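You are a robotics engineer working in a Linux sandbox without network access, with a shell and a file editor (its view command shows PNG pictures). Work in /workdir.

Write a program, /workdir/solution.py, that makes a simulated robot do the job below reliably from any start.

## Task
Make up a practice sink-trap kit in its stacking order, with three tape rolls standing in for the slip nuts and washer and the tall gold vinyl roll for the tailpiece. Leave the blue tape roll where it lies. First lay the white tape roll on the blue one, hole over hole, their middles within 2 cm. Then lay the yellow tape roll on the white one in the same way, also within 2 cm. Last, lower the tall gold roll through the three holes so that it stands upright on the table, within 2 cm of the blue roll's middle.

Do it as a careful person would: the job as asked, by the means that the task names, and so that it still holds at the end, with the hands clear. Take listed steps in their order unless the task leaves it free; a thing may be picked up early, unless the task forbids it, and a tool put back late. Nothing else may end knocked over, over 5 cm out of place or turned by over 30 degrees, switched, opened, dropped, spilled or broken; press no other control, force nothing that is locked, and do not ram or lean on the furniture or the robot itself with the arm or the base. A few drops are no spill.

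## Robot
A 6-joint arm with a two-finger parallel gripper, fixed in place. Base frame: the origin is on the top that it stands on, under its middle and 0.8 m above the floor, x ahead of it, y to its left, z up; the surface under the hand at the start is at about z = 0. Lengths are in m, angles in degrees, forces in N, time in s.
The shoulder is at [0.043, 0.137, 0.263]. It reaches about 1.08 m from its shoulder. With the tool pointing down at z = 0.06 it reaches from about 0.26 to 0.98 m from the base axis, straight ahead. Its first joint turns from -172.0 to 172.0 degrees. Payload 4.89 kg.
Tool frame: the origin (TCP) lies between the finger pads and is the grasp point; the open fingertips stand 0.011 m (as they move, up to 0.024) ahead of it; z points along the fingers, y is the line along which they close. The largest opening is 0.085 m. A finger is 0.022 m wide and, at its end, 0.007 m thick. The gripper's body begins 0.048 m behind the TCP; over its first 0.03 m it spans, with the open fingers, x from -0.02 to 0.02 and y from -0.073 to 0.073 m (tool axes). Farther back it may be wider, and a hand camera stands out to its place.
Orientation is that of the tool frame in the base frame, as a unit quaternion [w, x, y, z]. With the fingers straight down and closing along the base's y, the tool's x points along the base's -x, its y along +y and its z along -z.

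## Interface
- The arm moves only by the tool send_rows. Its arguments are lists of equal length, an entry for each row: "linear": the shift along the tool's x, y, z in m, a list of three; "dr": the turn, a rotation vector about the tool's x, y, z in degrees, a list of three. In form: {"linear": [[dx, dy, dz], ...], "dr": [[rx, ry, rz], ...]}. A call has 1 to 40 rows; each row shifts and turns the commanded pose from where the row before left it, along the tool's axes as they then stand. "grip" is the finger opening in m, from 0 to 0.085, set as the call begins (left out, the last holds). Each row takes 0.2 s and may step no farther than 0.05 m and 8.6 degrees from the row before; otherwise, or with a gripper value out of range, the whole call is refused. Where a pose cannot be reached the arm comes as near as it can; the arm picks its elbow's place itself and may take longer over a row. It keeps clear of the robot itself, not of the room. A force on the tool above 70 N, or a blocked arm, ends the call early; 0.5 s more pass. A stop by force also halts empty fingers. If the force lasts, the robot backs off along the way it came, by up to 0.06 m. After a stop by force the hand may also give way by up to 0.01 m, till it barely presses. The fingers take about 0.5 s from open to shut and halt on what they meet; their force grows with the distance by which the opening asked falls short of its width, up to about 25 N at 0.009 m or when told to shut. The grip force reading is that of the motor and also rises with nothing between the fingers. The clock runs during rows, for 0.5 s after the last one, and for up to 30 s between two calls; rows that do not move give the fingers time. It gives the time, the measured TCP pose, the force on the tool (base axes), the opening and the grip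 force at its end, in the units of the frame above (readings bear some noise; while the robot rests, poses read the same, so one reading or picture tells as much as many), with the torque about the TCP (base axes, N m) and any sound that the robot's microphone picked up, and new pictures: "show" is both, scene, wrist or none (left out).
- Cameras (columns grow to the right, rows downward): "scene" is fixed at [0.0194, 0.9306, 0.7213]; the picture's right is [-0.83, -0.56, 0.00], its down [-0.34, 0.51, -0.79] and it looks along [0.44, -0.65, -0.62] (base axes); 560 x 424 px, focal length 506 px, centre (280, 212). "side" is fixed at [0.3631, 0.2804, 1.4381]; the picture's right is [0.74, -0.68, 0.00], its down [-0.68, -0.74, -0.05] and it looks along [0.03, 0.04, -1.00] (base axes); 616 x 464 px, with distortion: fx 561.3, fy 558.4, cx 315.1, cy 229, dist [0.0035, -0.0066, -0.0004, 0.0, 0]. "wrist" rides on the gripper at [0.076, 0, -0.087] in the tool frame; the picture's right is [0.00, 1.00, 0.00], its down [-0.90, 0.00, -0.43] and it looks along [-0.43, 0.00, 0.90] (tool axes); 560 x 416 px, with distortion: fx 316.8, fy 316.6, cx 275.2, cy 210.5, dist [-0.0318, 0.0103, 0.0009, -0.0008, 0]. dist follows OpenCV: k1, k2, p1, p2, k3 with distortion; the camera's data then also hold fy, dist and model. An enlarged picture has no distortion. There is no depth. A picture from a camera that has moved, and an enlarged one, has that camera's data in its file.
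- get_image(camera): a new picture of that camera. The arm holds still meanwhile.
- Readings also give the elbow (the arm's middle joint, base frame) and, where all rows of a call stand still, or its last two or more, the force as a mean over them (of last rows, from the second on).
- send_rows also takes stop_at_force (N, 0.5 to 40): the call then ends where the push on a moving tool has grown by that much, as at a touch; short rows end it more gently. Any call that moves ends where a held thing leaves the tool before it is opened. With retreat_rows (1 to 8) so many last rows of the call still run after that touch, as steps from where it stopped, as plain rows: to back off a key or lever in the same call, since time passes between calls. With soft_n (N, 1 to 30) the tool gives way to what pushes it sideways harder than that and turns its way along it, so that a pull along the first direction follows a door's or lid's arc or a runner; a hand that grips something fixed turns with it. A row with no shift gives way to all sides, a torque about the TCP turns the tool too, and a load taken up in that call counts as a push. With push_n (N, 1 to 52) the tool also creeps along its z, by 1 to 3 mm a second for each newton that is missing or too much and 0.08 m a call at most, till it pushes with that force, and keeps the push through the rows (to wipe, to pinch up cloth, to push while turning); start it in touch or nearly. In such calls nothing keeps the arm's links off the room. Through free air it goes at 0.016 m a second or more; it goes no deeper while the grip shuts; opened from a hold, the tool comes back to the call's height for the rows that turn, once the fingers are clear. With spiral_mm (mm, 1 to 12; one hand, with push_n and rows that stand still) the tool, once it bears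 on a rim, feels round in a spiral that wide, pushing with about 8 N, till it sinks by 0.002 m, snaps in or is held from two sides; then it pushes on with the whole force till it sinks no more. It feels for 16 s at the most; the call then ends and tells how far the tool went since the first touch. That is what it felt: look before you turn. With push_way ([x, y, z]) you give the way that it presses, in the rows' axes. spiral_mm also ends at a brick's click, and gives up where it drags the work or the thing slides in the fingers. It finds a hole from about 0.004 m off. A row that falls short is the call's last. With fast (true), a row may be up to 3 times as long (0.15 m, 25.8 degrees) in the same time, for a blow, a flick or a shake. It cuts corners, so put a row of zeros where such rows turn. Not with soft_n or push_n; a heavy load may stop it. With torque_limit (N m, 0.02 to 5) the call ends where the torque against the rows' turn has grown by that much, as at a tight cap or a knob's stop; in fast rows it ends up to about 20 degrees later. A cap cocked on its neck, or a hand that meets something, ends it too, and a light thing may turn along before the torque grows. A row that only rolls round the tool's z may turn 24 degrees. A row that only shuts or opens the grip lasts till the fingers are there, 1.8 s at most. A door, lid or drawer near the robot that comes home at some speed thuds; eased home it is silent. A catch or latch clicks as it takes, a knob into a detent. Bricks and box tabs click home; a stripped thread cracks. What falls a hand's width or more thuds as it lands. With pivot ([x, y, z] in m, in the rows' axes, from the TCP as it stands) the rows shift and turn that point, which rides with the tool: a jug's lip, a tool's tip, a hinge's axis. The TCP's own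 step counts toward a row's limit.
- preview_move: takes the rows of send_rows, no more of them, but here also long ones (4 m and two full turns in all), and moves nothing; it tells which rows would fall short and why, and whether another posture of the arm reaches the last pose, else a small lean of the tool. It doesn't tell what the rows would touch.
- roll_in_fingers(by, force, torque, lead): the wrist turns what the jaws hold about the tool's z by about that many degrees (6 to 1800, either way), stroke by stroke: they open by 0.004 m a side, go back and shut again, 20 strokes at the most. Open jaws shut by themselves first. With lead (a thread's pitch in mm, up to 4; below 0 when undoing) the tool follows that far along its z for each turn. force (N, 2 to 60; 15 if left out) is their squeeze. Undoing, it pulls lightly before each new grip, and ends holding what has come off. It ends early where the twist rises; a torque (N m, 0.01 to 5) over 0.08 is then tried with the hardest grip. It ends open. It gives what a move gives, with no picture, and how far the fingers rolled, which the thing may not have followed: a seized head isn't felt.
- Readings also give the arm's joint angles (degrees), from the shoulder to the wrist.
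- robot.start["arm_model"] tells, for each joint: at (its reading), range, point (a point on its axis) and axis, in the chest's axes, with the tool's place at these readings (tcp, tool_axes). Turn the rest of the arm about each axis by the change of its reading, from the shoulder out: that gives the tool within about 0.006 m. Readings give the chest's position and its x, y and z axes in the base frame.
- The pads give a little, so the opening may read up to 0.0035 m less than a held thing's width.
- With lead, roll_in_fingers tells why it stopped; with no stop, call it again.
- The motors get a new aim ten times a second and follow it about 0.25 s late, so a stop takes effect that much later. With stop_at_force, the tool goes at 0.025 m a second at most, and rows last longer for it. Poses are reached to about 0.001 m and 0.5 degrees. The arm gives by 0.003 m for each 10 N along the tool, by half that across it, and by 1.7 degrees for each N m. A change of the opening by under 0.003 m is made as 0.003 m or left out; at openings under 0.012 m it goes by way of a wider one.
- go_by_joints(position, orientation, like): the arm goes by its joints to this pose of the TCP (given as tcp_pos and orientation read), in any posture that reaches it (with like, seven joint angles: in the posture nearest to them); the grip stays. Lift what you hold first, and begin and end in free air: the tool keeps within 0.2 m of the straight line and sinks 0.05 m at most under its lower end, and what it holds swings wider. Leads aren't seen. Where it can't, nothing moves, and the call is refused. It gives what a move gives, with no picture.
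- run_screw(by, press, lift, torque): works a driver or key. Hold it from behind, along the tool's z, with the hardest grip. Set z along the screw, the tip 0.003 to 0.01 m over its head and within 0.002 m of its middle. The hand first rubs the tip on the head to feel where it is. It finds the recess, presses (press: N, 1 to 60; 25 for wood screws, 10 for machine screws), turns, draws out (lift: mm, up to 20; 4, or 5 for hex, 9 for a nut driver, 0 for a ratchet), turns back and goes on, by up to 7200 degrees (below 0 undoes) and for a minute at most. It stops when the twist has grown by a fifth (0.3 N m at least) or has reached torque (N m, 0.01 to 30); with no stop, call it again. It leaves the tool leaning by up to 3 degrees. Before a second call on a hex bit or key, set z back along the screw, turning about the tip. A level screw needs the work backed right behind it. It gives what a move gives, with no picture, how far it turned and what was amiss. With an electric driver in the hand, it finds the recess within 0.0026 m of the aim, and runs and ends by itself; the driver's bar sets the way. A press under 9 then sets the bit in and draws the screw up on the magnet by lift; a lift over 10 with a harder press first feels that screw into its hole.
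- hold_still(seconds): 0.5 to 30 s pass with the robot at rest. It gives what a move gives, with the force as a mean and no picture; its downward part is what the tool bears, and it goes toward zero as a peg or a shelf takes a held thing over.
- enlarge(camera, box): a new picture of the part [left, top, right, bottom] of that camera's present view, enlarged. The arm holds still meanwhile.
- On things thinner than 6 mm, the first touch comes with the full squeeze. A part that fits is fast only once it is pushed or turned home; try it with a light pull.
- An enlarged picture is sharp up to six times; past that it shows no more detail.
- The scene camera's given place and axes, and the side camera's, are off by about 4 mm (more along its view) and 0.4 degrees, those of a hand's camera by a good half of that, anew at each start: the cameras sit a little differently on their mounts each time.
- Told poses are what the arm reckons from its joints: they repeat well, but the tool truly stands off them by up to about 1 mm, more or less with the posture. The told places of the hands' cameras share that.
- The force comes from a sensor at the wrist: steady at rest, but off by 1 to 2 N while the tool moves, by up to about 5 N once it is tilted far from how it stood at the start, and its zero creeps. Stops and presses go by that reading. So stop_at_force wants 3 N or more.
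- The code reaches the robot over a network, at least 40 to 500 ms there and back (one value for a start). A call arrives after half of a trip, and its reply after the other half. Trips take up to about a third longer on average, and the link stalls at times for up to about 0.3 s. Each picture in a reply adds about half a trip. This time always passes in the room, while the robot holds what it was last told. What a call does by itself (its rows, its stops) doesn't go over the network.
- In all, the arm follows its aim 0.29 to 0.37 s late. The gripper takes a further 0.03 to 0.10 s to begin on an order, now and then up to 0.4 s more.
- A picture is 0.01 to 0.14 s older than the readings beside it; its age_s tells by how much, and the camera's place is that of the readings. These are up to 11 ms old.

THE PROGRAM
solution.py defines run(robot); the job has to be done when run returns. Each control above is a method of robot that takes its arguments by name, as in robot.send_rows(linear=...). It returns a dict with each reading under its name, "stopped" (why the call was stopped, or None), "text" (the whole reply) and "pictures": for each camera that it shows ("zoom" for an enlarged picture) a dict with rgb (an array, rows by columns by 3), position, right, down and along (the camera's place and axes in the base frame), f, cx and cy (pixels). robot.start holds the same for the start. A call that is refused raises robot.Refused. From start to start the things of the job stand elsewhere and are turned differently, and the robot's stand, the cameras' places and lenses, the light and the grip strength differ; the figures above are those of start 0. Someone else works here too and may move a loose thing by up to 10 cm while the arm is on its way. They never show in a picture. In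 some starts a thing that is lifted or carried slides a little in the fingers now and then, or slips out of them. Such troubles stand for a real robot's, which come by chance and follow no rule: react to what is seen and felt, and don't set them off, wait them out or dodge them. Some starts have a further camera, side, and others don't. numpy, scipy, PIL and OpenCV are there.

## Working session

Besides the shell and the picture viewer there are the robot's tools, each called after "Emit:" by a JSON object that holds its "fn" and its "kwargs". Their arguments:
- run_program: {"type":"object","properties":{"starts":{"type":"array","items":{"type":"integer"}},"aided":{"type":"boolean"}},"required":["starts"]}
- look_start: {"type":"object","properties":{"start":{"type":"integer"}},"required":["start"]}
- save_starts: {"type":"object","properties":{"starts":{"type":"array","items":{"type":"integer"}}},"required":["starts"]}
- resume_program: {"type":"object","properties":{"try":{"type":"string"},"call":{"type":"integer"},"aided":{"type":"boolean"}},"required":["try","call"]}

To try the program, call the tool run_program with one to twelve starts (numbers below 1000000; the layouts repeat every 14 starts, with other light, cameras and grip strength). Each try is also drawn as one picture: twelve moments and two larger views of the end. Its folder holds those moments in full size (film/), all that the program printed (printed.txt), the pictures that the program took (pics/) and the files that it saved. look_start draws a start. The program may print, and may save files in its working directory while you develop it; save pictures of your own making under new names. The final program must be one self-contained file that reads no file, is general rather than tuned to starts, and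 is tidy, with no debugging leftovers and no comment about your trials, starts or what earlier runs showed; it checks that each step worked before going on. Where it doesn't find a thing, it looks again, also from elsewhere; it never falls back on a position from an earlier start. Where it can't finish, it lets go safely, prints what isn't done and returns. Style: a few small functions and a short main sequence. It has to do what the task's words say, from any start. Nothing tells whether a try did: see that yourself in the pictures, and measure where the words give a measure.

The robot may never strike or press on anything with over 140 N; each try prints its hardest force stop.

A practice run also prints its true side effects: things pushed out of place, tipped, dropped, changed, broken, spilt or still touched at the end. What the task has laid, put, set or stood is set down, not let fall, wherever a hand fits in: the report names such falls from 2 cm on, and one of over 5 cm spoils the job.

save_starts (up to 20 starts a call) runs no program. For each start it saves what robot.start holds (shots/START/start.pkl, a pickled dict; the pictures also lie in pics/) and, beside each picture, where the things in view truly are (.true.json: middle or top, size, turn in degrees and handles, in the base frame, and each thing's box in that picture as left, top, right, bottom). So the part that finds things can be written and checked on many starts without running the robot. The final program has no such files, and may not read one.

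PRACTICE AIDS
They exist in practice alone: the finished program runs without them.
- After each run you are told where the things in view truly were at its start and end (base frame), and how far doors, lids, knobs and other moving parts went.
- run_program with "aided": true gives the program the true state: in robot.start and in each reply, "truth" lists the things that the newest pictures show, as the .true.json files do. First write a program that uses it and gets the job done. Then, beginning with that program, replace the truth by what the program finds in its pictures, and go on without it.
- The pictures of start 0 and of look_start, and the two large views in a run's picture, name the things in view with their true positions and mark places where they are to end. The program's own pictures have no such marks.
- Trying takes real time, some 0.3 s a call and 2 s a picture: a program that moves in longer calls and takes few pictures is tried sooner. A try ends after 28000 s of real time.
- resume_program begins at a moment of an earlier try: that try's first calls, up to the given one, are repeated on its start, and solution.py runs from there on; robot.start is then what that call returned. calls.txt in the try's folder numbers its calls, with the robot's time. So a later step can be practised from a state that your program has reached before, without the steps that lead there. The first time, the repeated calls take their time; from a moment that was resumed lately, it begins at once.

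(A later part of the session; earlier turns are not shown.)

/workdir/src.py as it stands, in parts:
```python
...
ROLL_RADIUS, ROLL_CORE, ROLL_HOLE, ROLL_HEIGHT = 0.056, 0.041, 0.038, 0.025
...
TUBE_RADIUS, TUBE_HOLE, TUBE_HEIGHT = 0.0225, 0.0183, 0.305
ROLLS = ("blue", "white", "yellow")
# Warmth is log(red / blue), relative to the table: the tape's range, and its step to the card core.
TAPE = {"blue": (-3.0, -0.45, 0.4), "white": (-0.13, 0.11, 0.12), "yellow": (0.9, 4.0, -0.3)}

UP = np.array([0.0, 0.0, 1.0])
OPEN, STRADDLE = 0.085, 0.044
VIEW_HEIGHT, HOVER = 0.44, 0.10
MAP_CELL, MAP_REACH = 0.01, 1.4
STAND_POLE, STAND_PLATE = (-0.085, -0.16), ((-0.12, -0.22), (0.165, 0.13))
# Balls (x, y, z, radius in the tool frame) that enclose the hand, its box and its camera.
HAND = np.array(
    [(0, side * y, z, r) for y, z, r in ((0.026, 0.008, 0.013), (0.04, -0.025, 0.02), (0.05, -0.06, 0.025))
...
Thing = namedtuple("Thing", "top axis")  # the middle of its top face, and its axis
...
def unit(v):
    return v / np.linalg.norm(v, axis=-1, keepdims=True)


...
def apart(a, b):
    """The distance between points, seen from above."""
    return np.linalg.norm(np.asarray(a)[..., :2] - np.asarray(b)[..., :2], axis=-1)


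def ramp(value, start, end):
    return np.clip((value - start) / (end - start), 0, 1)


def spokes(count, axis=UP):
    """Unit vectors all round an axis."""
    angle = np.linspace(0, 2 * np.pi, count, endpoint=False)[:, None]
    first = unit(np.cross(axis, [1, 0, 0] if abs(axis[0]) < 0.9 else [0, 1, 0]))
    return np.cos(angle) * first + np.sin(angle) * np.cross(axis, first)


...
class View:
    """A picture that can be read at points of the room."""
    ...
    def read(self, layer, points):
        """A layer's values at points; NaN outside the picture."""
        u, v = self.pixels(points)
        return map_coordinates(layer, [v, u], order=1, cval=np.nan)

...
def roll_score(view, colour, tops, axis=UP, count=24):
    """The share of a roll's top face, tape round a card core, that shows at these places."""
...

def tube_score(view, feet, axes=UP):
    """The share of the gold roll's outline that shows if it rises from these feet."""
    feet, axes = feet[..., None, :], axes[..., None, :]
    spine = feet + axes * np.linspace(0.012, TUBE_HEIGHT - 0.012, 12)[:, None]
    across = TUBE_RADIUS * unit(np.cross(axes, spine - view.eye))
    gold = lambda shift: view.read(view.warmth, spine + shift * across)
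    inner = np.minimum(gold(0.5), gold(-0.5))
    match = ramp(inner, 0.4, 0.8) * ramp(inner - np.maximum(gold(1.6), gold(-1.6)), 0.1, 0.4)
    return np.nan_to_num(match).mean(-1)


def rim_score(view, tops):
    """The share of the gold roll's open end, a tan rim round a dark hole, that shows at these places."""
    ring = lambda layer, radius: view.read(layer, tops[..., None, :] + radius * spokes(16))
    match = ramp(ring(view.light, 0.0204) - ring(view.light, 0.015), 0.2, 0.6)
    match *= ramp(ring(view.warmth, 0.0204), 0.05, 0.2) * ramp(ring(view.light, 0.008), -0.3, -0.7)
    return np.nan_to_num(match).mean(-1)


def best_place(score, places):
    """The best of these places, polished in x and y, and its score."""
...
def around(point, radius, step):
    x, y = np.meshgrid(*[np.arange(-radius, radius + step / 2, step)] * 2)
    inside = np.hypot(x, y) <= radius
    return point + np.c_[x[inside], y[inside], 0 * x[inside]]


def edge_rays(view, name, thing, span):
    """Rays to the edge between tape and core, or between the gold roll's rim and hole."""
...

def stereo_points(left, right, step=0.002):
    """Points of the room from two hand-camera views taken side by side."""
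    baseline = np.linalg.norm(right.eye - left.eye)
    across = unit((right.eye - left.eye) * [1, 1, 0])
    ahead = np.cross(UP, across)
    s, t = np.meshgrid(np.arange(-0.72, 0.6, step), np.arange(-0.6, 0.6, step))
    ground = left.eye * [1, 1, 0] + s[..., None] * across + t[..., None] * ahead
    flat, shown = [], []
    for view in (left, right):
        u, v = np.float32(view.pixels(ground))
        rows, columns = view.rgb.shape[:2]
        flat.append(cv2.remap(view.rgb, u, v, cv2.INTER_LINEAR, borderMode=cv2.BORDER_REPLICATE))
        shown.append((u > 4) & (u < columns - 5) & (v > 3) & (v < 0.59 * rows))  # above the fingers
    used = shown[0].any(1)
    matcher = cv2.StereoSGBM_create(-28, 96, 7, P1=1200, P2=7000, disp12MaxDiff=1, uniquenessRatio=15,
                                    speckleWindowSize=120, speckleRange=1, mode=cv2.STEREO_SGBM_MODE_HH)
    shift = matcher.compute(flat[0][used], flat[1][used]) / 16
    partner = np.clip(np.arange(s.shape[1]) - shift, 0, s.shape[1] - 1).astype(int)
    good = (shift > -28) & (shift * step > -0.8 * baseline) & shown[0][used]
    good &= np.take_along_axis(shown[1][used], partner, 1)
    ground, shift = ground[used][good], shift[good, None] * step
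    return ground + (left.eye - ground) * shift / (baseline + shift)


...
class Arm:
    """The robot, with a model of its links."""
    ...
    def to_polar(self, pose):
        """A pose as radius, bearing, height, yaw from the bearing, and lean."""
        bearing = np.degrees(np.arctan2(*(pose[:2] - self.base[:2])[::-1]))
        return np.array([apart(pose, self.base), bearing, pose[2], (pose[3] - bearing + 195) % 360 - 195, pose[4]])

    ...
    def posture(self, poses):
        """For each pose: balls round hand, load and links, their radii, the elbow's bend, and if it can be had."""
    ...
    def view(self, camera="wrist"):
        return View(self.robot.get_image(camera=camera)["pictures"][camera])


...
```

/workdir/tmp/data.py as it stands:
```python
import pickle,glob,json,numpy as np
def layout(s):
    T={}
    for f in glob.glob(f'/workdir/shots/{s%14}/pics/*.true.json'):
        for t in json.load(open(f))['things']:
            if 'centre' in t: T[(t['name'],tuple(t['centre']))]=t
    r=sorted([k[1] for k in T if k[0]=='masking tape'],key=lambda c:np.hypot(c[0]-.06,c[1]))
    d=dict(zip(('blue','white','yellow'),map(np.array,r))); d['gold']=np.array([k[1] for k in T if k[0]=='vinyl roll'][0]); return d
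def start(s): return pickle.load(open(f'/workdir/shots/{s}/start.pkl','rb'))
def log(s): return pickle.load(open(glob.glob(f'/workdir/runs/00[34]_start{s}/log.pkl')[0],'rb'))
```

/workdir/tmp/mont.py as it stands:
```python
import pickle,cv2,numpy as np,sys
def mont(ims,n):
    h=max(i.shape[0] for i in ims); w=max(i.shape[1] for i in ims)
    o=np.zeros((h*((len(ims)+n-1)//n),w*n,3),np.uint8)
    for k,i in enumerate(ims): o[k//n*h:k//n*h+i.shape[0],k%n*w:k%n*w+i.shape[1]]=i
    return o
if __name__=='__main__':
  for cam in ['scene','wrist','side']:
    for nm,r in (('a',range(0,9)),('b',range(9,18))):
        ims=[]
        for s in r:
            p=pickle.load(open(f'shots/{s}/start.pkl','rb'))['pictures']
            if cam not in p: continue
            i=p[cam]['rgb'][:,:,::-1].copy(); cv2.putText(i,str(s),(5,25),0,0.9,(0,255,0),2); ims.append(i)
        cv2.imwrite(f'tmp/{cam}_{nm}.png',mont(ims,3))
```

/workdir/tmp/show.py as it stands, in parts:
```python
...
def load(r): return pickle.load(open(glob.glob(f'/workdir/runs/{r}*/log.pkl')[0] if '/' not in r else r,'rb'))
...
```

```bash
cd /workdir && cat > tmp/moves.py <<'E'
import pickle,sys,glob,numpy as np
from scipy.spatial.transform import Rotation
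# in-hand offset of the held thing over time, and moves of loose things
for r in sys.argv[1:]:
    D=pickle.load(open(f'/workdir/runs/{r}/log.pkl','rb')); print('==',r)
    first={}
    last=None
    for i,e in enumerate(D['log']):
        o=e['out']
        if 'tcp_pos' not in o or 'truth' not in o: continue
        R=Rotation.from_quat(np.roll(o['orientation'],-1)).as_matrix()
        st='/'.join(s for s in e['stack'] if s not in('send','<listcomp>'))
        if .012<o['finger_gap']<.047 and o['grip_force']>10:
            c=[t for t in o['truth'] if t['name'] in('masking tape','vinyl roll')]
            if not c: continue
            t=min(c,key=lambda t:np.linalg.norm(np.array(t['centre'])-o['tcp_pos'])) if o['finger_gap']<.03 else ([t for t in c if t['name']=='vinyl roll']+c)[0]
            rel=R.T@(np.array(t['centre'])-o['tcp_pos'])
            if last is None or np.linalg.norm(rel-last[0])>.003 or abs(t['tilt']-last[1])>2:
                print(i,st,t['name'][0],np.round(rel,3),t['tilt'],'gap',o['finger_gap'],o['grip_force'],o['stopped'] or '')
                last=(rel,t['tilt'])
        else: last=None
E
python3 tmp/moves.py 006_start0 006_start1 007_start{2,3,4,6,7,8,9,11,12,13}
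```

```text
== 006_start0
52 pick/grip m [-0.003  0.046  0.016] 0 gap 0.0204 24.5 
85 pick/grip m [-0.001 -0.045  0.017] 0 gap 0.0197 24.2 
118 pick/grip v [ 0.002 -0.001  0.137] 0 gap 0.0445 25.5 
== 006_start1
52 pick/grip m [-0.001 -0.046  0.016] 1 gap 0.0203 29.9 
85 pick/grip m [ 0.004 -0.045  0.016] 1 gap 0.02 29.8 
112 pick/grip v [ 0.002 -0.001  0.138] 0 gap 0.0435 29.0 
== 007_start2
52 pick/grip m [ 0.001 -0.046  0.013] 0 gap 0.0179 30.7 
85 pick/grip m [-0.     0.045  0.015] 0 gap 0.0198 30.5 
== 007_start3
52 pick/grip m [-0.001 -0.046  0.014] 0 gap 0.0191 32.7 
85 pick/grip m [-0.001 -0.046  0.013] 0 gap 0.0168 32.8 
113 pick/grip v [0.001 0.001 0.137] 0 gap 0.0444 33.0 
== 007_start4
52 pick/grip m [ 0.    -0.046  0.013] 0 gap 0.0187 21.6 
86 pick/grip m [ 0.    -0.046  0.013] 0 gap 0.0173 22.2 
115 pick/grip v [ 0.001 -0.     0.136] 1 gap 0.0439 21.6 
== 007_start6
52 pick/grip m [ 0.    -0.046  0.013] 0 gap 0.0178 40.8 
85 pick/grip m [ 0.    -0.046  0.012] 0 gap 0.0192 40.9 
113 pick/grip v [-0.003  0.     0.137] 0 gap 0.0441 40.8 
== 007_start7
52 pick/grip m [ 0.    -0.046  0.014] 0 gap 0.0189 33.8 
86 pick/grip m [ 0.006 -0.046  0.015] 1 gap 0.0208 34.7 
114 pick/grip v [-0.003 -0.002  0.138] 0 gap 0.0424 34.7 
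== 007_start8
52 pick/grip m [-0.001 -0.045  0.014] 0 gap 0.0177 30.7 
85 pick/grip m [0.001 0.047 0.016] 0 gap 0.0192 30.0 
== 007_start9
52 pick/grip m [-0.     0.046  0.014] 0 gap 0.0192 33.8 
85 pick/grip m [-0.     0.046  0.013] 0 gap 0.0164 34.3 
113 pick/grip v [ 0.001 -0.001  0.138] 0 gap 0.0437 33.4 
== 007_start11
52 pick/grip m [ 0.002 -0.046  0.015] 1 gap 0.0192 40.0 
87 pick/grip m [ 0.002 -0.047  0.017] 1 gap 0.02 40.0 
116 pick/grip v [ 0.002 -0.     0.138] 0 gap 0.0445 39.9 
== 007_start12
52 pick/grip m [0.    0.046 0.015] 0 gap 0.0199 44.9 
53 pick/glide m [-0.     0.045  0.018] 3 gap 0.0195 45.1 
87 pick/grip m [-0.     0.046  0.014] 0 gap 0.0172 44.7 
90 place/travel/glide m [-0.001  0.046  0.021] 0 gap 0.0164 45.1 
92 place/travel/glide m [-0.001  0.046  0.026] 0 gap 0.0164 44.5 
126 pick/grip v [-0.006  0.     0.136] 0 gap 0.0417 44.8 
== 007_start13
52 pick/grip m [-0.     0.046  0.016] 0 gap 0.0188 27.8 
56 place/travel/glide m [-0.     0.046  0.018] 3 gap 0.0184 27.6 
58 place/travel/glide m [0.    0.045 0.019] 7 gap 0.0181 27.6 
86 pick/grip m [0.001 0.045 0.016] 0 gap 0.0188 28.1 
```

```bash
cd /workdir && python3 tmp/show.py 007_start2 84 99;  python3 tmp/show.py 007_start13 84 99; python3 - <<'E'
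import pickle
D=pickle.load(open('/workdir/runs/007_start2/log.pkl','rb'))
print(D['log'][-1]['out']['text'][:900]); print(D['log'][0]['out'].keys()); print(D['log'][0]['out']['truth'])
E
```

```text
84 142s pick/feel_to 0.752 0.636 0.028 y  -6 l  8 g0.0441 F [0.1, -0.9, 0.5]  
85 144s pick/grip 0.752 0.636 0.028 y  -6 l  8 g0.0198 F [-0.4, -0.4, 0.1]  
86 147s pick/glide 0.752 0.635 0.127 y  -6 l  8 g0.0186 F [-1.0, -0.7, -1.2]   ('m', 0.76, 0.68, 0.111, 1)
88 151s place/travel/glide 0.635 0.527 0.150 y  -6 l  8 g0.0186 F [0.3, -0.6, -1.0]   ('m', 0.642, 0.572, 0.134, 1)
89 154s place/travel/glide 0.579 0.392 0.170 y -16 l  8 g0.0000 F [-0.1, -0.5, 0.5] stopped in row 11: the held thing left the tool; the commanded pose is now the measured one  ('m', 0.616, 0.473, 0.013, 0)
84 133s pick/glide 0.145 0.843 0.069 y  -6 l 20 g0.0441 F [-1.3, -0.5, 0.2]  
85 136s pick/feel_to 0.144 0.844 0.029 y  -6 l 20 g0.0441 F [-1.1, -0.5, 0.1]  
86 138s pick/grip 0.144 0.844 0.029 y  -6 l 20 g0.0188 F [-1.0, -0.1, 0.0]   ('m', 0.154, 0.888, 0.013, 0)
87 141s pick/glide 0.145 0.844 0.128 y  -6 l 20 g0.0188 F [-1.2, -0.4, -1.6]   ('m', 0.155, 0.889, 0.112, 0)
89 144s place/travel/glide 0.138 0.764 0.250 y  -6 l 20 g0.0188 F [-1.2, 0.0, -1.5]   ('m', 0.147, 0.808, 0.233, 0)
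90 147s place/travel/glide 0.162 0.616 0.249 y  24 l 20 g0.0000 F [0.2, -0.7, -1.4] stopped in row 11: the held thing left the tool; the commanded pose is now the measured one  ('m', 0.148, 0.691, 0.013, 0)
time_s: 154.1
tcp_pos: [0.5792, 0.3917, 0.1696]
orientation: [0.071, 0.138, 0.988, -0.011]
force: [-0.1, -0.5, 0.5]
torque: [0.06, 0.0, 0.0]
finger_gap: 0.0
grip_force: 22.4
joint angles: [27.3, 28.7, 0.0, 98.4, 133.1, 95.7, 42.9]
elbow: [0.238, 0.0999, 0.636]
joints allow a turn about the tool's z of: [130.0, -210.0]
chest position: [0.0002, -0.0, 0.2629]
chest axes: [[1.0, 0.0, 0.0], [0.0, 1.0, 0.0], [0.0, 0.0, 1.0]]
heard: thud
stopped in row 11: the held thing left the tool; the commanded pose is now the measured one
dict_keys(['stopped', 'text', 'time_s', 'tcp_pos', 'orientation', 'force', 'torque', 'finger_gap', 'grip_force', 'joint angles', 'elbow', 'chest position', 'chest axes', 'truth', 'arm_model'])
[{'name': 'masking tape', 'centre': [0.418, 0.499, 0.013], 'size': [0.112, 0.112, 0.025], 'yaw': -159.0, 'tilt': 0, 'foot_top_z': [0.0, 0.025]}, {'name': 'masking tape', 'centre': [0.49, 0.267, 0.013], 'size': [0.112, 0.112, 0.025], 'yaw': -135.0, 'tilt': 0, 'foot_top_z': [0.0, 0.025]}, {'name': 'masking tape', 'centre': [0.758, 0.682, 0.013], 'size': [0.112, 0.112, 0.025], 'yaw': -91.0, 'tilt': 0, 'foot_top_z': [0.0, 0.025]}, {'name': 'vinyl roll', 'centre': [0.573, 0.122, 0.153], 'size': [0.045, 0.045, 0.305], 'yaw': -119.0, 'tilt': 0, 'foot_top_z': [0.0, 0.305]}, {'name': 'craft table', 'top': [0.728, 0.262, 0.0], 'size': [1.64, 0.86], 'yaw': -135.0}, {'name': 'blank tumbler', 'centre': [0.474, -0.085, 0.103], 'size': [0.074, 0.074, 0.205], 'yaw': -135.0, 'tilt': 0, 'foot_top_z': [0.0, 0.205]}, {'name': 'cured tumbler', 'centre': [0.612, -0.23, 0.103], 'size':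 [0.074, 0.074, 0.205], 'yaw': -135.0, 'tilt': 0, 'foot_top_z': [0.0, 0.205]}, {'name': 'sanding block', 'centre': [0.456, -0.194, 0.015], 'size': [0.11, 0.062, 0.03], 'yaw': -45.0, 'tilt': 0, 'foot_top_z': [0.0, 0.03]}, {'name': 'mixing cup', 'centre': [0.414, -0.265, 0.031], 'size': [0.062, 0.062, 0.062], 'yaw': -135.0, 'tilt': 0, 'foot_top_z': [0.0, 0.062]}, {'name': 'vinyl wad', 'centre': [0.337, -0.102, 0.01], 'size': [0.017, 0.017, 0.012], 'yaw': -135.0, 'tilt': 0, 'foot_top_z': [0.004, 0.016]}, {'name': 'tumbler cradle', 'centre': [0.371, 0.025, 0.021], 'size': [0.11, 0.16, 0.042], 'yaw': -135.0, 'tilt': 0, 'foot_top_z': [0.0, 0.042]}, {'name': 'scrap dish', 'centre': [0.329, -0.11, 0.015], 'size': [0.108, 0.108, 0.03], 'yaw': -135.0, 'tilt': 0, 'foot_top_z': [0.0, 0.03]}, {'name': 'vinyl wad', 'centre': [0.319, -0.12, 0.011], 'size': [0.017, 0.015, 0.013], 'yaw': -135.0, 'tilt': 0, 'foot_top_z': [0.004, 0.017]}, {'name': 'mixing cup', 'centre': [0.463, -0.322, 0.031], 'size': [0.062, 0.062, 0.062], 'yaw': -135.0, 'tilt': 0, 'foot_top_z': [0.0, 0.062]}, {'name': 'stir stick', 'centre': [0.569, -0.293, 0.003], 'size': [0.15, 0.018, 0.002], 'yaw': -47.0, 'tilt': 0, 'foot_top_z': [0.002, 0.004]}, {'name': 'key ring blank', 'centre': [0.696, -0.189, 0.002], 'size': [0.05, 0.064, 0.005], 'yaw': -105.0, 'tilt': 0, 'foot_top_z': [-0.001, 0.005]}]
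```

```bash
cd /workdir && python3 - <<'E'
import pickle,cv2,numpy as np,sys
sys.path.insert(0,'tmp')
from mont import mont
ims=[]
for r in ('007_start7','007_start12','007_start9'):
    D=pickle.load(open(f'runs/{r}/log.pkl','rb'))
    L=[e for e in D['log'] if e['call']=='get_image' and e['kw']['camera']=='wrist' and (e['stack'][0] in('place','view'))]
    for e in L[-3:]: ims.append(e['pics']['wrist']['rgb'][:,:,::-1])
cv2.imwrite('tmp/a.png',mont(ims,3))
E
```

```text
(no output)
```

View /workdir/tmp/a.png

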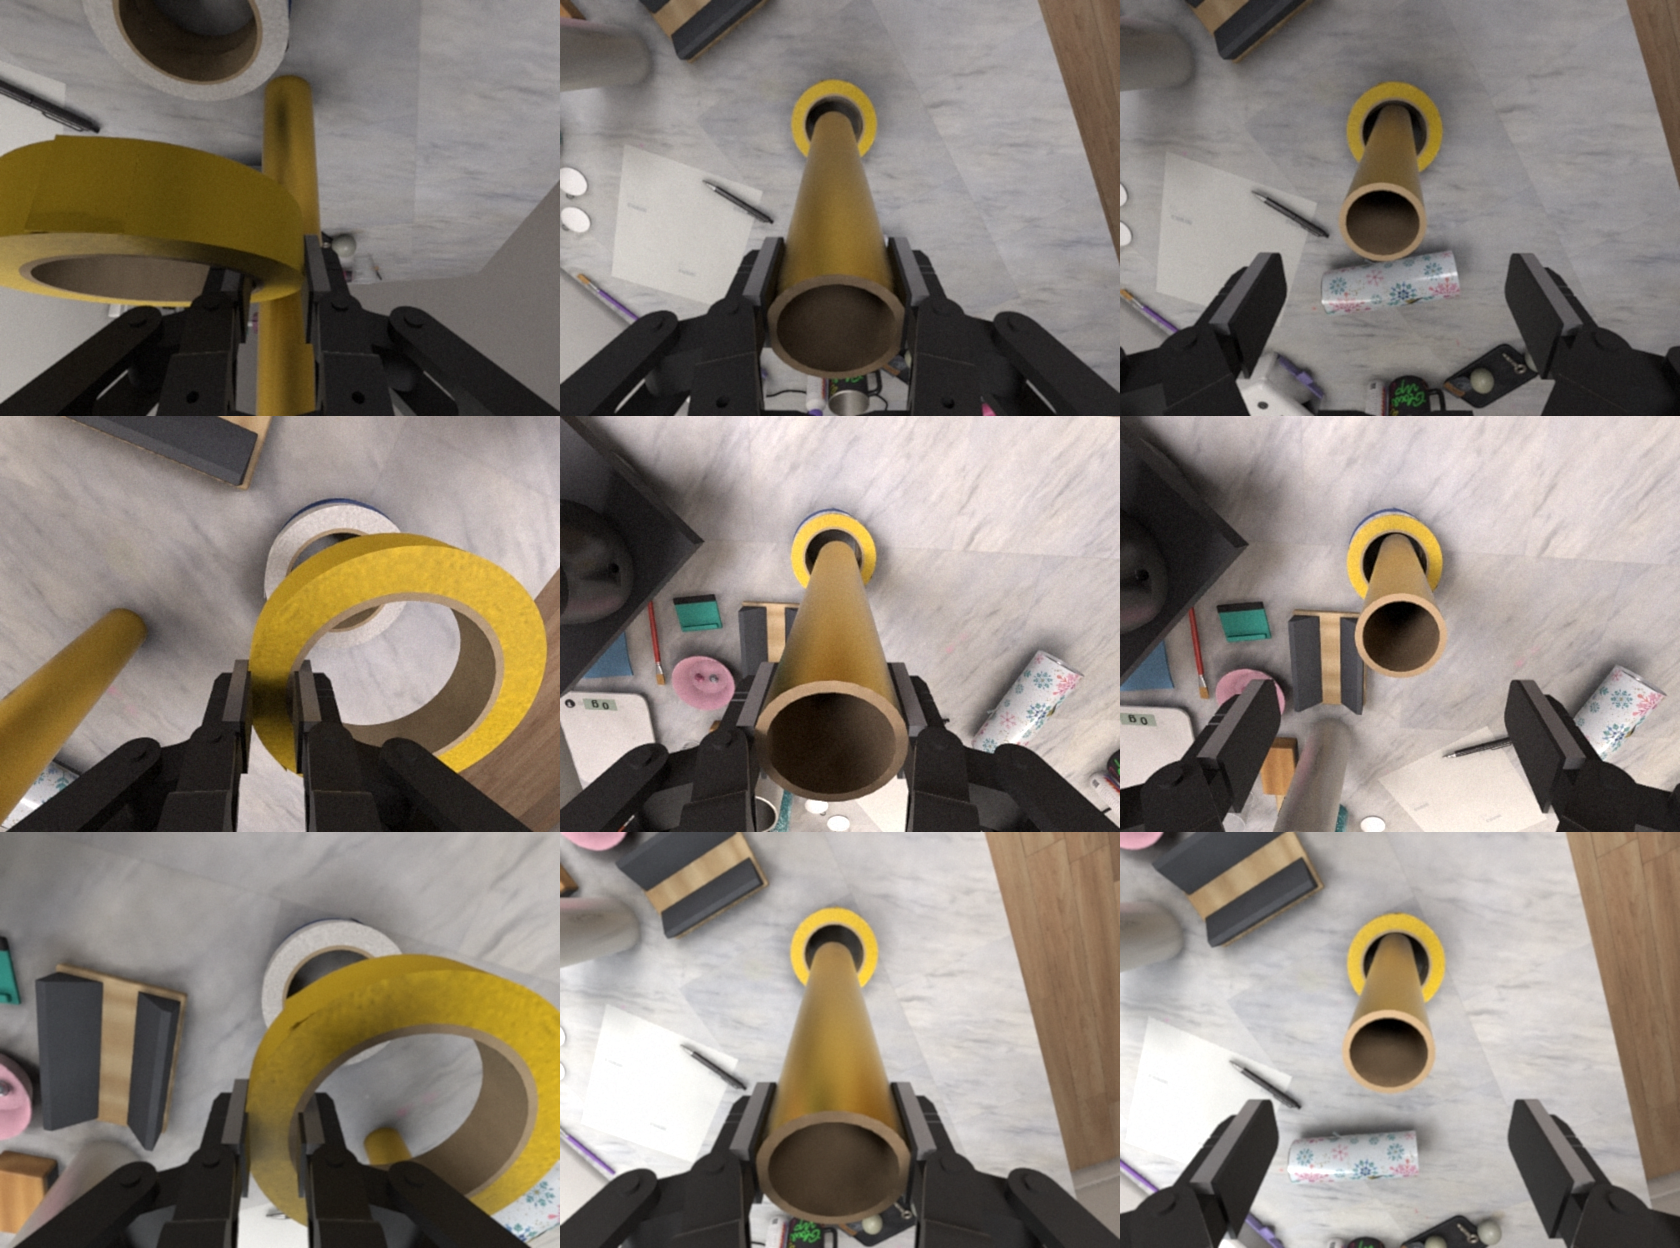

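```bash
cd /workdir && cat > tmp/moved.py <<'E'
import pickle,sys,numpy as np
for r in sys.argv[1:]:
    D=pickle.load(open(f'/workdir/runs/{r}/log.pkl','rb')); seen=[]; out=[]
    for i,e in enumerate(D['log']):
        o=e['out']
        for t in o.get('truth',[]):
            if 'centre' not in t: continue
            c=np.array(t['centre'])
            if not any(n==t['name'] and np.linalg.norm(c-p)<.006 for n,p in seen):
                if i>0 and any(n==t['name'] for n,p in seen) and o.get('finger_gap',1)>.05 and (t['name'] in('masking tape','vinyl roll')): out.append((i,e['stack'][0],t['name'],t['centre']))
                seen.append((t['name'],c))
    print(r,out)
E
python3 tmp/moved.py 006_start0 006_start1 007_start{2,3,4,5,6,7,8,9,10,11,12,13}; python3 - <<'E'
import sys; sys.path[:0]=['/workdir/tmp','/workdir']
from data import *
for s in range(14):
    L=layout(s); print(s,' '.join('%s r%.2f b%4.0f'%(k[0],np.hypot(v[0]-.06,v[1]),np.degrees(np.arctan2(v[1],v[0]-.06))) for k,v in L.items()), ' g-b %.2f g-w %.2f'%(np.linalg.norm((L['gold']-L['blue'])[:2]),np.linalg.norm((L['gold']-L['white'])[:2])))
E
```

```text
006_start0 []
006_start1 []
007_start2 []
007_start3 []
007_start4 []
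007_start5 []
007_start6 []
007_start7 [(124, 'place', 'vinyl roll', [0.496, 0.219, 0.153])]
007_start8 []
007_start9 []
007_start10 []
007_start11 []
007_start12 []
007_start13 []
0 b r0.55 b  25 w r0.62 b  57 y r0.84 b  42 g r0.37 b  38  g-b 0.22 g-w 0.29
1 b r0.68 b  82 w r0.70 b  96 y r1.04 b  92 g r0.54 b  68  g-b 0.20 g-w 0.34
2 b r0.51 b  32 w r0.61 b  54 y r0.98 b  44 g r0.53 b  13  g-b 0.17 g-w 0.41
3 b r0.41 b  79 w r0.62 b  86 y r0.82 b  84 g r0.54 b  63  g-b 0.19 g-w 0.24
4 b r0.44 b  11 w r0.56 b  51 y r0.86 b  47 g r0.56 b  25  g-b 0.16 g-w 0.25
5 b r0.46 b  79 w r0.78 b  86 y r0.91 b  73 g r0.55 b  66  g-b 0.14 g-w 0.32
6 b r0.44 b  79 w r0.65 b  89 y r0.91 b  88 g r0.53 b  63  g-b 0.16 g-w 0.29
7 b r0.50 b  27 w r0.68 b  52 y r0.88 b  40 g r0.60 b  32  g-b 0.11 g-w 0.24
8 b r0.29 b   6 w r0.52 b   6 y r0.92 b  -5 g r0.43 b -19  g-b 0.20 g-w 0.22
9 b r0.42 b  34 w r0.61 b  51 y r0.88 b  47 g r0.58 b  21  g-b 0.20 g-w 0.32
10 b r0.41 b  39 w r0.65 b  51 y r0.97 b  44 g r0.56 b  34  g-b 0.15 g-w 0.20
11 b r0.52 b  76 w r0.66 b  91 y r0.89 b  83 g r0.46 b  61  g-b 0.14 g-w 0.35
12 b r0.32 b  48 w r0.56 b  57 y r0.85 b  44 g r0.48 b  27  g-b 0.21 g-w 0.28
13 b r0.43 b  81 w r0.69 b  87 y r0.89 b  84 g r0.59 b  70  g-b 0.19 g-w 0.21
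```

```bash
cd /workdir && python3 - <<'E'
import pickle,numpy as np,sys
from scipy.spatial.transform import Rotation as R
import src
for r in ('007_start5','007_start10'):
    D=pickle.load(open(f'runs/{r}/log.pkl','rb'))
    class Rb: start=D['log'][0]['out']
    arm=src.Arm(Rb)
    o=D['log'][88]['out']
    print(D['log'][88]['things'])
    for k in (89,96):
        kw=D['log'][k]['kw']; p=np.array(o['tcp_pos']); rot=R.from_quat(np.roll(o['orientation'],-1))
        for j,(l,d) in enumerate(zip(kw['linear'],kw['dr'])):
            p=p+rot.apply(l); rot=rot*R.from_rotvec(d,degrees=True)
            x,y,z=rot.as_matrix().T
            pose=np.r_[p,np.degrees([np.arctan2(-y[0],y[1]),np.arctan2(-x[2],-z[2])])]
            if j>=29 and j%2==1: 
                b,ra,bend,ok=arm.posture(pose[None])
                print(k,j+1,np.round(arm.to_polar(pose),3),bend.round(),ok,'elbow',b[0,-5].round(3), 'pole',(src.apart(b,src.STAND_POLE)-ra).min().round(3))
E
```

```text
{'blue': (array([0.15140181, 0.45007596, 0.025     ]), array([0., 0., 1.])), 'gold': (array([0.2810357 , 0.50357706, 0.305     ]), array([0., 0., 1.])), 'white': (array([0.15284468, 0.45200296, 0.05      ]), array([0., 0., 1.]))}
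89 30 [ 0.515 72.457  0.35   2.996 36.035] [130.] [ True] elbow [ 0.01  -0.06   0.681] pole 0.068
89 32 [ 0.481 72.581  0.35  -1.854 36.018] [134.] [False] elbow [-0.016 -0.091  0.671] pole 0.027
89 34 [ 0.447 72.705  0.35  -6.705 36.   ] [138.] [False] elbow [-0.044 -0.123  0.656] pole -0.015
89 36 [ 0.447 72.705  0.299 -6.705 36.   ] [143.] [False] elbow [-0.019 -0.094  0.67 ] pole 0.023
89 38 [ 0.447 72.705  0.249 -6.705 36.   ] [148.] [ True] elbow [ 0.019 -0.049  0.683] pole 0.082
89 40 [ 0.447 72.705  0.198 -6.705 36.   ] [151.] [ True] elbow [0.072 0.014 0.688] pole 0.164
96 30 [ 0.51  72.457  0.45   2.996 36.035] [119.] [False] elbow [-0.021 -0.096  0.669] pole 0.021
96 32 [ 0.478 72.581  0.45  -1.854 36.018] [122.] [False] elbow [-0.044 -0.123  0.656] pole -0.015
96 34 [ 0.447 72.705  0.45  -6.705 36.   ] [125.] [False] elbow [-0.066 -0.15   0.64 ] pole -0.048
96 36 [ 0.447 72.705  0.366 -6.705 36.   ] [136.] [False] elbow [-0.05  -0.13   0.652] pole -0.024
96 38 [ 0.447 72.705  0.282 -6.705 36.   ] [145.] [ True] elbow [-0.008 -0.081  0.675] pole 0.04
96 40 [ 0.447 72.705  0.198 -6.705 36.   ] [151.] [ True] elbow [0.072 0.014 0.688] pole 0.164
{'blue': (array([0.38272676, 0.25882897, 0.025     ]), array([0., 0., 1.])), 'gold': (array([0.51786997, 0.31669332, 0.305     ]), array([0., 0., 1.])), 'white': (array([0.38458006, 0.25990054, 0.05      ]), array([0., 0., 1.]))}
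89 30 [  0.443  37.016   0.4   -57.595  44.044] [125.] [ True] elbow [-0.016 -0.06   0.677] pole 0.051
89 32 [  0.408  36.417   0.4   -55.706  44.022] [130.] [False] elbow [-0.052 -0.085  0.664] pole 0.012
89 34 [  0.372  35.818   0.4   -53.818  44.   ] [134.] [False] elbow [-0.09  -0.11   0.645] pole -0.02
89 36 [  0.372  35.818   0.332 -53.818  44.   ] [142.] [False] elbow [-0.059 -0.087  0.662] pole 0.007
89 38 [  0.372  35.818   0.265 -53.818  44.   ] [148.] [ True] elbow [-0.    -0.044  0.681] pole 0.073
89 40 [  0.372  35.818   0.197 -53.818  44.   ] [153.] [ True] elbow [0.093 0.024 0.686] pole 0.186
96 30 [  0.437  37.016   0.5   -57.595  44.044] [113.] [False] elbow [-0.041 -0.08   0.668] pole 0.021
96 32 [  0.405  36.417   0.5   -55.706  44.022] [117.] [False] elbow [-0.073 -0.102  0.654] pole -0.01
96 34 [  0.372  35.818   0.5   -53.818  44.   ] [120.] [False] elbow [-0.105 -0.121  0.635] pole -0.026
96 36 [  0.372  35.818   0.399 -53.818  44.   ] [134.] [False] elbow [-0.09  -0.11   0.645] pole -0.02
96 38 [  0.372  35.818   0.298 -53.818  44.   ] [145.] [ True] elbow [-0.033 -0.069  0.672] pole 0.035
96 40 [  0.372  35.818   0.197 -53.818  44.   ] [153.] [ True] elbow [0.093 0.024 0.686] pole 0.186
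```

```bash
cd /workdir && cat > tmp/t2.py <<'E'
import pickle,sys,glob,numpy as np
sys.path[:0]=['/workdir']
import src
from src import *
def fit(views, name, thing, free=5):
    for span in (0.006, 0.004, 0.003):
        edges = [(view.eye, *edge_rays(view, name, thing, span)) for view in views]
        n=sum(len(rays) for _, rays, _ in edges)
        if n < 15 * len(views): break
        def moved(d, thing=thing):
            d = np.r_[d, np.zeros(5 - free)]
            return Thing(thing.top + d[:3], unit(thing.axis + [d[3], d[4], 0]))
        def misses(d):
            top, axis = moved(d)
            return np.concatenate([
                np.linalg.norm(eye + rays * ((top - eye) @ axis / (rays @ axis))[:, None] - top, axis=1) - radius
                for eye, rays, radius in edges] + [0.002 * d[3:]])
        thing = moved(least_squares(misses, np.zeros(free), loss="cauchy", f_scale=0.0007).x)
    return thing,n
for r in sorted(glob.glob('runs/00[67]_*')):
    D=pickle.load(open(r+'/log.pkl','rb')); L=D['log']; k=0; out=[]
    for i,e in enumerate(L):
        if e['call']=='get_image' and e['kw']['camera']=='wrist' and e['stack'][0]=='pick' and k<3:
            name=('white','yellow','gold')[k]; k+=1
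            v=View(e['pics']['wrist']); th=Thing(*L[i+1]['things'][name])
            T=[t for t in e['out']['truth'] if t['name']==('vinyl roll' if name=='gold' else 'masking tape')]
            t=min(T,key=lambda t:apart(t['centre'],th.top)); top=np.r_[t['centre'][:2],.305 if name=='gold' else .025]
            f,n=fit([v],name,th)
            out.append('%s 2dof %s 5dof %s tilt %.1f n%d'%(name[0],((th.top-top)*1000).round()[:2],((f.top-top)*1000).round(),np.degrees(np.arccos(f.axis[2])),n))
    print(r[-7:],' | '.join(out))
E
python3 tmp/t2.py
```

```text
_start0 w 2dof [1. 2.] 5dof [1. 2. 0.] tilt 0.3 n67 | y 2dof [ 0. -0.] 5dof [-0. -1.  3.] tilt 0.4 n64 | g 2dof [1. 2.] 5dof [-0.  1.  5.] tilt 1.3 n72
_start1 w 2dof [1. 1.] 5dof [ 1.  1. -5.] tilt 0.4 n67 | y 2dof [-1.  1.] 5dof [-1.  3. -2.] tilt 0.3 n72 | g 2dof [0. 1.] 5dof [ 1.  2. -1.] tilt 0.9 n72
start10 w 2dof [-1. -0.] 5dof [-0.  2. -6.] tilt 3.1 n68 | y 2dof [ 4. -3.] 5dof [ 4. -2.  0.] tilt 0.2 n63
start11 w 2dof [1. 2.] 5dof [ 2.  4. -3.] tilt 0.1 n72 | y 2dof [1. 2.] 5dof [ 1.  3. -1.] tilt 0.2 n72 | g 2dof [2. 1.] 5dof [2. 1. 0.] tilt 1.0 n72
start12 w 2dof [ 0. -0.] 5dof [-0. -1.  2.] tilt 0.3 n72 | y 2dof [ 0. -1.] 5dof [-1. -2.  5.] tilt 0.2 n72 | g 2dof [ 1. -0.] 5dof [-1. -0.  6.] tilt 1.2 n72
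start13 w 2dof [-1.  0.] 5dof [-2. -0. -1.] tilt 0.5 n72 | y 2dof [2. 4.] 5dof [0. 4. 3.] tilt 0.4 n72
_start2 w 2dof [1. 0.] 5dof [ 2.  0. -3.] tilt 0.4 n72 | y 2dof [ 1. -0.] 5dof [ 1. -0.  1.] tilt 0.2 n72
_start3 w 2dof [2. 1.] 5dof [ 3.  4. -7.] tilt 5.0 n72 | y 2dof [2. 1.] 5dof [1. 1. 2.] tilt 0.3 n72 | g 2dof [2. 1.] 5dof [ 1. -1.  4.] tilt 1.3 n72
_start4 w 2dof [-0.  3.] 5dof [ 1.  3. -2.] tilt 0.5 n72 | y 2dof [0. 3.] 5dof [-0.  3.  1.] tilt 0.5 n72 | g 2dof [0. 2.] 5dof [-1.  2.  2.] tilt 0.8 n72
_start5 w 2dof [2. 3.] 5dof [ 3.  5. -7.] tilt 6.2 n72 | y 2dof [-0.  2.] 5dof [2. 1. 2.] tilt 0.2 n72
_start6 w 2dof [-2. -3.] 5dof [  2.   3. -14.] tilt 6.1 n72 | y 2dof [-1. -2.] 5dof [-1. -1. -3.] tilt 0.4 n72 | g 2dof [-1. -2.] 5dof [-1. -1. -2.] tilt 1.2 n72
_start7 w 2dof [-4. -1.] 5dof [-3. -0. -3.] tilt 0.2 n72 | y 2dof [-5.  3.] 5dof [-3.  2. -3.] tilt 0.1 n61 | g 2dof [-4.  0.] 5dof [-5.  0.  1.] tilt 1.3 n72
_start8 w 2dof [-2.  1.] 5dof [-0.  1. -6.] tilt 0.2 n72 | y 2dof [-2.  1.] 5dof [-0. -1. -3.] tilt 0.1 n72 | g 2dof [-3.  2.] 5dof [-2.  1. -1.] tilt 1.1 n72
_start9 w 2dof [-2.  1.] 5dof [-2. -0.  6.] tilt 0.1 n72 | y 2dof [-2.  0.] 5dof [-4. -2.  9.] tilt 0.3 n72 | g 2dof [1. 0.] 5dof [-4.  0.  9.] tilt 1.5 n72
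```

```bash
cd /workdir && cat > tmp/t3.py <<'E'
import pickle,sys,glob,numpy as np
sys.path[:0]=['/workdir']
import src
from src import *
MODE=0
def edge_rays(view, name, thing, span):
    radius = ROLL_CORE
    offsets, out = np.linspace(-span, span, 33), spokes(72, thing.axis)
    points = thing.top + out[:, None] * (radius + offsets)[:, None]
    low, high, step = TAPE[name]
    tape = view.read(view.warmth, thing.top + 0.049 * out); lt=view.read(view.light, thing.top + 0.049 * out)
    valid = (tape > low) & (tape < high) & (lt > -1.3)
    least=abs(step) * 0.7
    if MODE==0: profile = -np.sign(step) * view.read(view.warmth, points)
    if MODE==1: profile = -np.minimum((view.read(view.warmth, points)-tape[:,None])*np.sign(step), 2.5*abs(step))
    if MODE==2: # blue channel
        B=np.log(view.rgb[...,2].astype('f4')+6); s=-1 if name=='yellow' else 1
        profile = np.maximum(s*(view.read(B, points)-view.read(B,thing.top + 0.049 * out)[:,None]), -0.4)
    if MODE==3:
        profile = np.maximum(view.read(view.light, points)-lt[:,None], -0.25) if name=='white' else -np.sign(step) * view.read(view.warmth, points)
    slope = np.nan_to_num(gaussian_filter1d(profile, 2, order=1))
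    peak = slope.argmax(1)
    valid &= (peak > 1) & (peak < 31) & (np.clip(slope, 0, None).sum(1) > least)
    return unit(points[np.arange(72), peak][valid] - view.eye), radius
def fit(views, name, thing, free=5):
    for span in (0.006, 0.004, 0.003):
        edges = [(view.eye, *edge_rays(view, name, thing, span)) for view in views]
        n=sum(len(rays) for _, rays, _ in edges)
        if n < 15 * len(views): break
        def moved(d, thing=thing):
            d = np.r_[d, np.zeros(5 - free)]
            return Thing(thing.top + d[:3], unit(thing.axis + [d[3], d[4], 0]))
        def misses(d):
            top, axis = moved(d)
            return np.concatenate([
                np.linalg.norm(eye + rays * ((top - eye) @ axis / (rays @ axis))[:, None] - top, axis=1) - radius
                for eye, rays, radius in edges] + [0.002 * d[3:]])
        thing = moved(least_squares(misses, np.zeros(free), loss="cauchy", f_scale=0.0007).x)
    return thing,n
C=[]
for r in sorted(glob.glob('runs/00[67]_*')):
    D=pickle.load(open(r+'/log.pkl','rb')); L=D['log']; k=0; out=[]
    for i,e in enumerate(L[:-1]):
        if e['call']=='get_image' and e['kw']['camera']=='wrist':
            if e['stack'][0]=='pick' and k<2: name=('white','yellow')[k]; k+=1
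            elif e['stack'][0]=='place' and k==1: name='blue'
            else: continue
            v=View(e['pics']['wrist']); th=Thing(*L[i+1]['things'][name])
            T=[t for t in e['out']['truth'] if t['name']=='masking tape' and t['centre'][2]<.02]
            t=min(T,key=lambda t:apart(t['centre'],th.top)); top=np.r_[t['centre'][:2],.025]
            C.append((name,v,th,top))
for MODE in range(4):
  for nm in ROLLS:
    R=[]
    for name,v,th,top in C:
        if name==nm:
            f,n=fit([v],name,th); R.append(((f.top-top)[2]*1000,np.degrees(np.arccos(f.axis[2])),n))
    R=np.array(R); print(MODE,nm,'dz',R[:,0].round().astype(int),'tilt',R[:,1].round().astype(int),R[:,2].min())
E
python3 tmp/t3.py
```

```text
0 blue dz [ 6 -2  0  1  5  5  4  4  6  8  0  5 -3 13] tilt [3 1 2 0 0 2 5 1 7 8 1 5 1 2] 20.0
0 white dz [  0  -5  -6  -3   2  -1  -3  -7  -2  -7 -14  -3  -6   6] tilt [0 0 3 0 0 1 0 5 0 6 6 0 0 0] 67.0
0 yellow dz [ 3 -2  0 -1  5  3  1  2  1  2 -3 -3 -3  9] tilt [0 0 0 0 0 0 0 0 1 0 0 0 0 0] 61.0
1 blue dz [ 5 -2 -2  1  5  5  5  4  6  6  0  4 -4 12] tilt [3 2 1 0 0 2 5 1 7 5 1 5 0 1] 20.0
1 white dz [ 0 -5 -5 -3  2 -1 -3  1 -2  1 -6 -3 -6  6] tilt [0 0 0 0 0 1 0 0 0 0 0 0 0 0] 67.0
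1 yellow dz [ 4 -1  1  0  6  3  2  3  1  3 -2 -3 -3 10] tilt [1 0 0 0 0 0 0 0 0 0 1 0 0 0] 62.0
2 blue dz [-14 -22 -22 -16 -11  -7 -13 -14  -5 -12 -15 -17 -18  -9] tilt [5 6 2 1 0 8 7 0 9 3 7 3 6 0] 12.0
2 white dz [ 2 -4 -4 -2  3  0 -2  2 -1  1 -5 -2 -5  7] tilt [0 0 1 0 0 0 1 0 0 0 0 0 0 0] 67.0
2 yellow dz [ 6  0  2  1  8  4  3  5  3  4  0 -1 -1 12] tilt [1 0 0 0 1 1 0 1 0 0 1 0 0 1] 60.0
3 blue dz [ 6 -2  0  1  5  5  4  4  6  8  0  5 -3 13] tilt [3 1 2 0 0 2 5 1 7 8 1 5 1 2] 20.0
3 white dz [ 2 -4 -4 -2  3  1 -2  2  0  2 -4 -1 -5  7] tilt [0 0 0 0 0 0 1 0 0 0 0 0 0 0] 66.0
3 yellow dz [ 3 -2  0 -1  5  3  1  2  1  2 -3 -3 -3  9] tilt [0 0 0 0 0 0 0 0 1 0 0 0 0 0] 61.0
```

```bash
cd /workdir && cp src.py tmp/src_v1.py && python3 - <<'E'
s=open('src.py').read()
def between(a,b,new):
    global s
    i=s.index(a); j=s.index(b,i) if b else len(s)
    s=s[:i]+new+s[j:]
def rep(a,b):
    global s
    assert s.count(a)==1,(a,s.count(a)); s=s.replace(a,b)

rep('''ROLLS = ("blue", "white", "yellow")
''','''ROLLS = ("blue", "white", "yellow")
ORDER = (*ROLLS, "gold")
''')
rep('''VIEW_HEIGHT, HOVER = 0.44, 0.10
''','''VIEW_HEIGHT, HOVER = 0.44, 0.10
CENTRED = 0.014  # how far a placed thing may seem to be off its seat
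BLOCKED = 1000  # the cost from which a pose is ruled out
ROUNDS = 10
''')
between('def tube_score','def rim_score','''def tube_scores(view, feet, axes=UP):
    """The shares of the gold roll's sides and of its foot's outline that show if it rises from these feet."""
    feet, axes = np.broadcast_arrays(feet[..., None, :], axes[..., None, :])
    sight = unit(feet - view.eye)
    across = unit(np.cross(axes, sight))
    spine = feet + axes * np.linspace(0.012, TUBE_HEIGHT - 0.012, 12)[:, None]
    fan = np.radians([[-50], [-25], [0], [25], [50]])

    def edge(points, out):
        inner, outer = (view.read(view.warmth, points + TUBE_RADIUS * share * out) for share in (0.6, 1.45))
        return np.nan_to_num(ramp(inner, 0.4, 0.8) * ramp(inner - outer, 0.1, 0.4))

    return (np.minimum(edge(spine, across), edge(spine, -across)).mean(-1),
            edge(feet, np.sin(fan) * across + np.cos(fan) * np.cross(across, sight)).mean(-1))


def tube_score(view, feet, axes=UP):
    sides, foot = tube_scores(view, feet, axes)
    return sides * (0.7 + 0.3 * foot)


''')
between('def edge_rays','def stereo_points','''def edge_rays(view, name, thing, span):
    """Rays to the edge between tape and core, or between the gold roll's rim and hole."""
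    radius = TUBE_HOLE if name == "gold" else ROLL_CORE
    out = spokes(72, thing.axis)
    points = thing.top + out[:, None] * (radius + np.linspace(-span, span, 33))[:, None]
    if name == "gold":
        profile, least, valid = view.read(view.light, points), 0.3, True
    else:
        low, high, step = TAPE[name]
        tape, light = (view.read(layer, thing.top + 0.049 * out) for layer in (view.warmth, view.light))
        profile, least = -np.minimum((view.read(view.warmth, points) - tape[:, None]) / step, 2.5), 0.7
        valid = (tape > low) & (tape < high) & (light > -1.3)
    slope = np.nan_to_num(gaussian_filter1d(profile, 2, order=1))
    peak = slope.argmax(1)
    valid &= (peak > 1) & (peak < 31) & (np.clip(slope, 0, None).sum(1) > least)
    return unit(points[np.arange(72), peak][valid] - view.eye), radius


def fit_circle(views, name, thing, free):
    """Fit the first so many of x, y, height and the two tilts of a thing's top to its edge."""
    for span in (0.007, 0.006, 0.004, 0.004):
        edges = [(view.eye, *edge_rays(view, name, thing, span)) for view in views]
        if sum(len(rays) for _, rays, _ in edges) < 6 * free * len(views):
            break

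        def moved(d, thing=thing):
            d = np.r_[d, np.zeros(5 - free)]
            return Thing(thing.top + d[:3], unit(thing.axis + [d[3], d[4], 0]))

        def misses(d):
            top, axis = moved(d)
            return np.concatenate([
                np.linalg.norm(eye + rays * ((top - eye) @ axis / (rays @ axis))[:, None] - top, axis=1) - radius
                for eye, rays, radius in edges] + [0.002 * d[3:]])

        thing = moved(least_squares(misses, np.zeros(free), loss="cauchy", f_scale=0.0007).x)
    return thing


''')
open('src.py','w').write(s)
E
cat > tmp/t4.py <<'E'
import pickle,sys,glob,numpy as np
sys.path[:0]=['/workdir']
from src import *
for r in sorted(glob.glob('runs/00[67]_*')):
    D=pickle.load(open(r+'/log.pkl','rb')); L=D['log']; out=[]
    P=[i for i,e in enumerate(L[:-1]) if e['call']=='get_image' and e['stack'][0]=='locate']
    for k,name in enumerate(('blue','white','white','yellow','yellow')):
        if 2*k+1>=len(P): break
        i=P[2*k+1]; vs=[View(L[j]['pics']['wrist']) for j in P[2*k:2*k+2]]
        th=Thing(*L[i+1]['things'][name]); z=(.025,.025,.05,.025,.075)[k]
        T=[t for t in L[i]['out']['truth'] if t['name']=='masking tape' and abs(t['centre'][2]+.012-z)<.01]
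        t=min(T,key=lambda t:apart(t['centre'],th.top)); top=np.r_[t['centre'][:2],z]
        p,sc=best_place(lambda x:roll_score(vs[0],name,x),around(top*[1,1,0]+[0,0,.025],.1,.0025))
        f=fit_circle(vs,name,Thing(p,UP),5); g=fit_circle(vs,name,Thing(np.r_[f.top[:2],z],UP),2)
        out.append('%s s%.1f dz%3.0f t%2.0f e%.0f'%(name[0],sc,(f.top-top)[2]*1000,np.degrees(np.arccos(f.axis[2])),1000*apart(g.top,top)))
        if k in(2,4): out[-1]+=' under %.2f'%max(best_place(lambda x:roll_score(vs[0],n,x),around(top*[1,1,0]+[0,0,h],.13,.0025))[1] for n,h in (('blue',.025),('white',.05))[:k//2])
    print(r[-7:],' | '.join(out))
E
python3 tmp/t4.py
```

```text
_start0 b s1.0 dz  6 t 3 e1 | w s1.0 dz -2 t 2 e1 | w s1.0 dz -5 t 3 e2 under 0.25 | y s1.0 dz  9 t 2 e2 | y s1.0 dz  5 t 2 e2 under 0.22
_start1 b s1.0 dz  3 t 4 e2 | w s1.0 dz -9 t 4 e2 | w s1.0 dz-16 t 3 e2 under 0.12 | y s1.0 dz  6 t 3 e2 | y s1.0 dz -0 t 4 e2 under 0.14
start10 b s1.0 dz  2 t 0 e1 | w s1.0 dz -9 t 4 e1 | w s1.0 dz -5 t 5 e1 under 0.00 | y s1.0 dz  5 t 2 e2
start11 b s1.0 dz  4 t 6 e3 | w s1.0 dz-10 t 4 e4 | w s1.0 dz-15 t 1 e4 under 0.25 | y s1.0 dz  5 t 3 e3 | y s1.0 dz  2 t 3 e3 under 0.25
start12 b s1.0 dz  9 t 4 e1 | w s1.0 dz -3 t 4 e2 | w s1.0 dz -3 t 4 e1 under 0.00 | y s1.0 dz  8 t 4 e2 | y s0.4 dz  9 t 3 e2 under 0.05
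start13 b s1.0 dz 13 t 2 e4 | w s1.0 dz -8 t 4 e4 | w s1.0 dz-10 t12 e4 under 0.00 | y s1.0 dz 10 t 4 e4
_start2 b s1.0 dz  5 t 7 e2 | w s1.0 dz-12 t 3 e2 | w s1.0 dz-12 t 2 e2 under 0.00 | y s1.0 dz  8 t 2 e3
_start3 b s1.0 dz  7 t 1 e3 | w s1.0 dz -2 t 5 e2 | w s1.0 dz -3 t 7 e3 under 0.00 | y s1.0 dz  6 t 3 e2 | y s1.0 dz  4 t 4 e3 under 0.07
_start4 b s1.0 dz  8 t 3 e1 | w s1.0 dz -8 t 4 e1 | w s1.0 dz -7 t 6 e1 under 0.00 | y s1.0 dz  6 t 4 e2 | y s1.0 dz  4 t 2 e2 under 0.12
_start5 b s1.0 dz  7 t 5 e3 | w s1.0 dz -6 t 3 e3 | w s1.0 dz -3 t14 e3 under 0.00 | y s1.0 dz  5 t 2 e2
_start6 b s1.0 dz  4 t 3 e4 | w s1.0 dz-13 t 3 e6 | w s1.0 dz-11 t15 e4 under 0.00 | y s1.0 dz  3 t 1 e4 | y s1.0 dz  0 t 1 e3 under 0.05
_start7 b s1.0 dz  7 t 7 e5 | w s1.0 dz -9 t 3 e4 | w s1.0 dz-11 t 4 e5 under 0.00 | y s1.0 dz  5 t 3 e5 | y s1.0 dz  4 t 4 e4 under 0.14
_start8 b s1.0 dz -2 t 2 e2 | w s1.0 dz-10 t 4 e3 | w s1.0 dz -7 t 1 e2 under 0.33 | y s1.0 dz  1 t 2 e3 | y s0.5 dz -1 t 5 e2 under 0.29
_start9 b s1.0 dz 18 t 1 e2 | w s1.0 dz -4 t 2 e1 | w s1.0 dz -6 t10 e0 under 0.00 | y s1.0 dz 14 t 3 e2 | y s0.5 dz 12 t 1 e1 under 0.04
```

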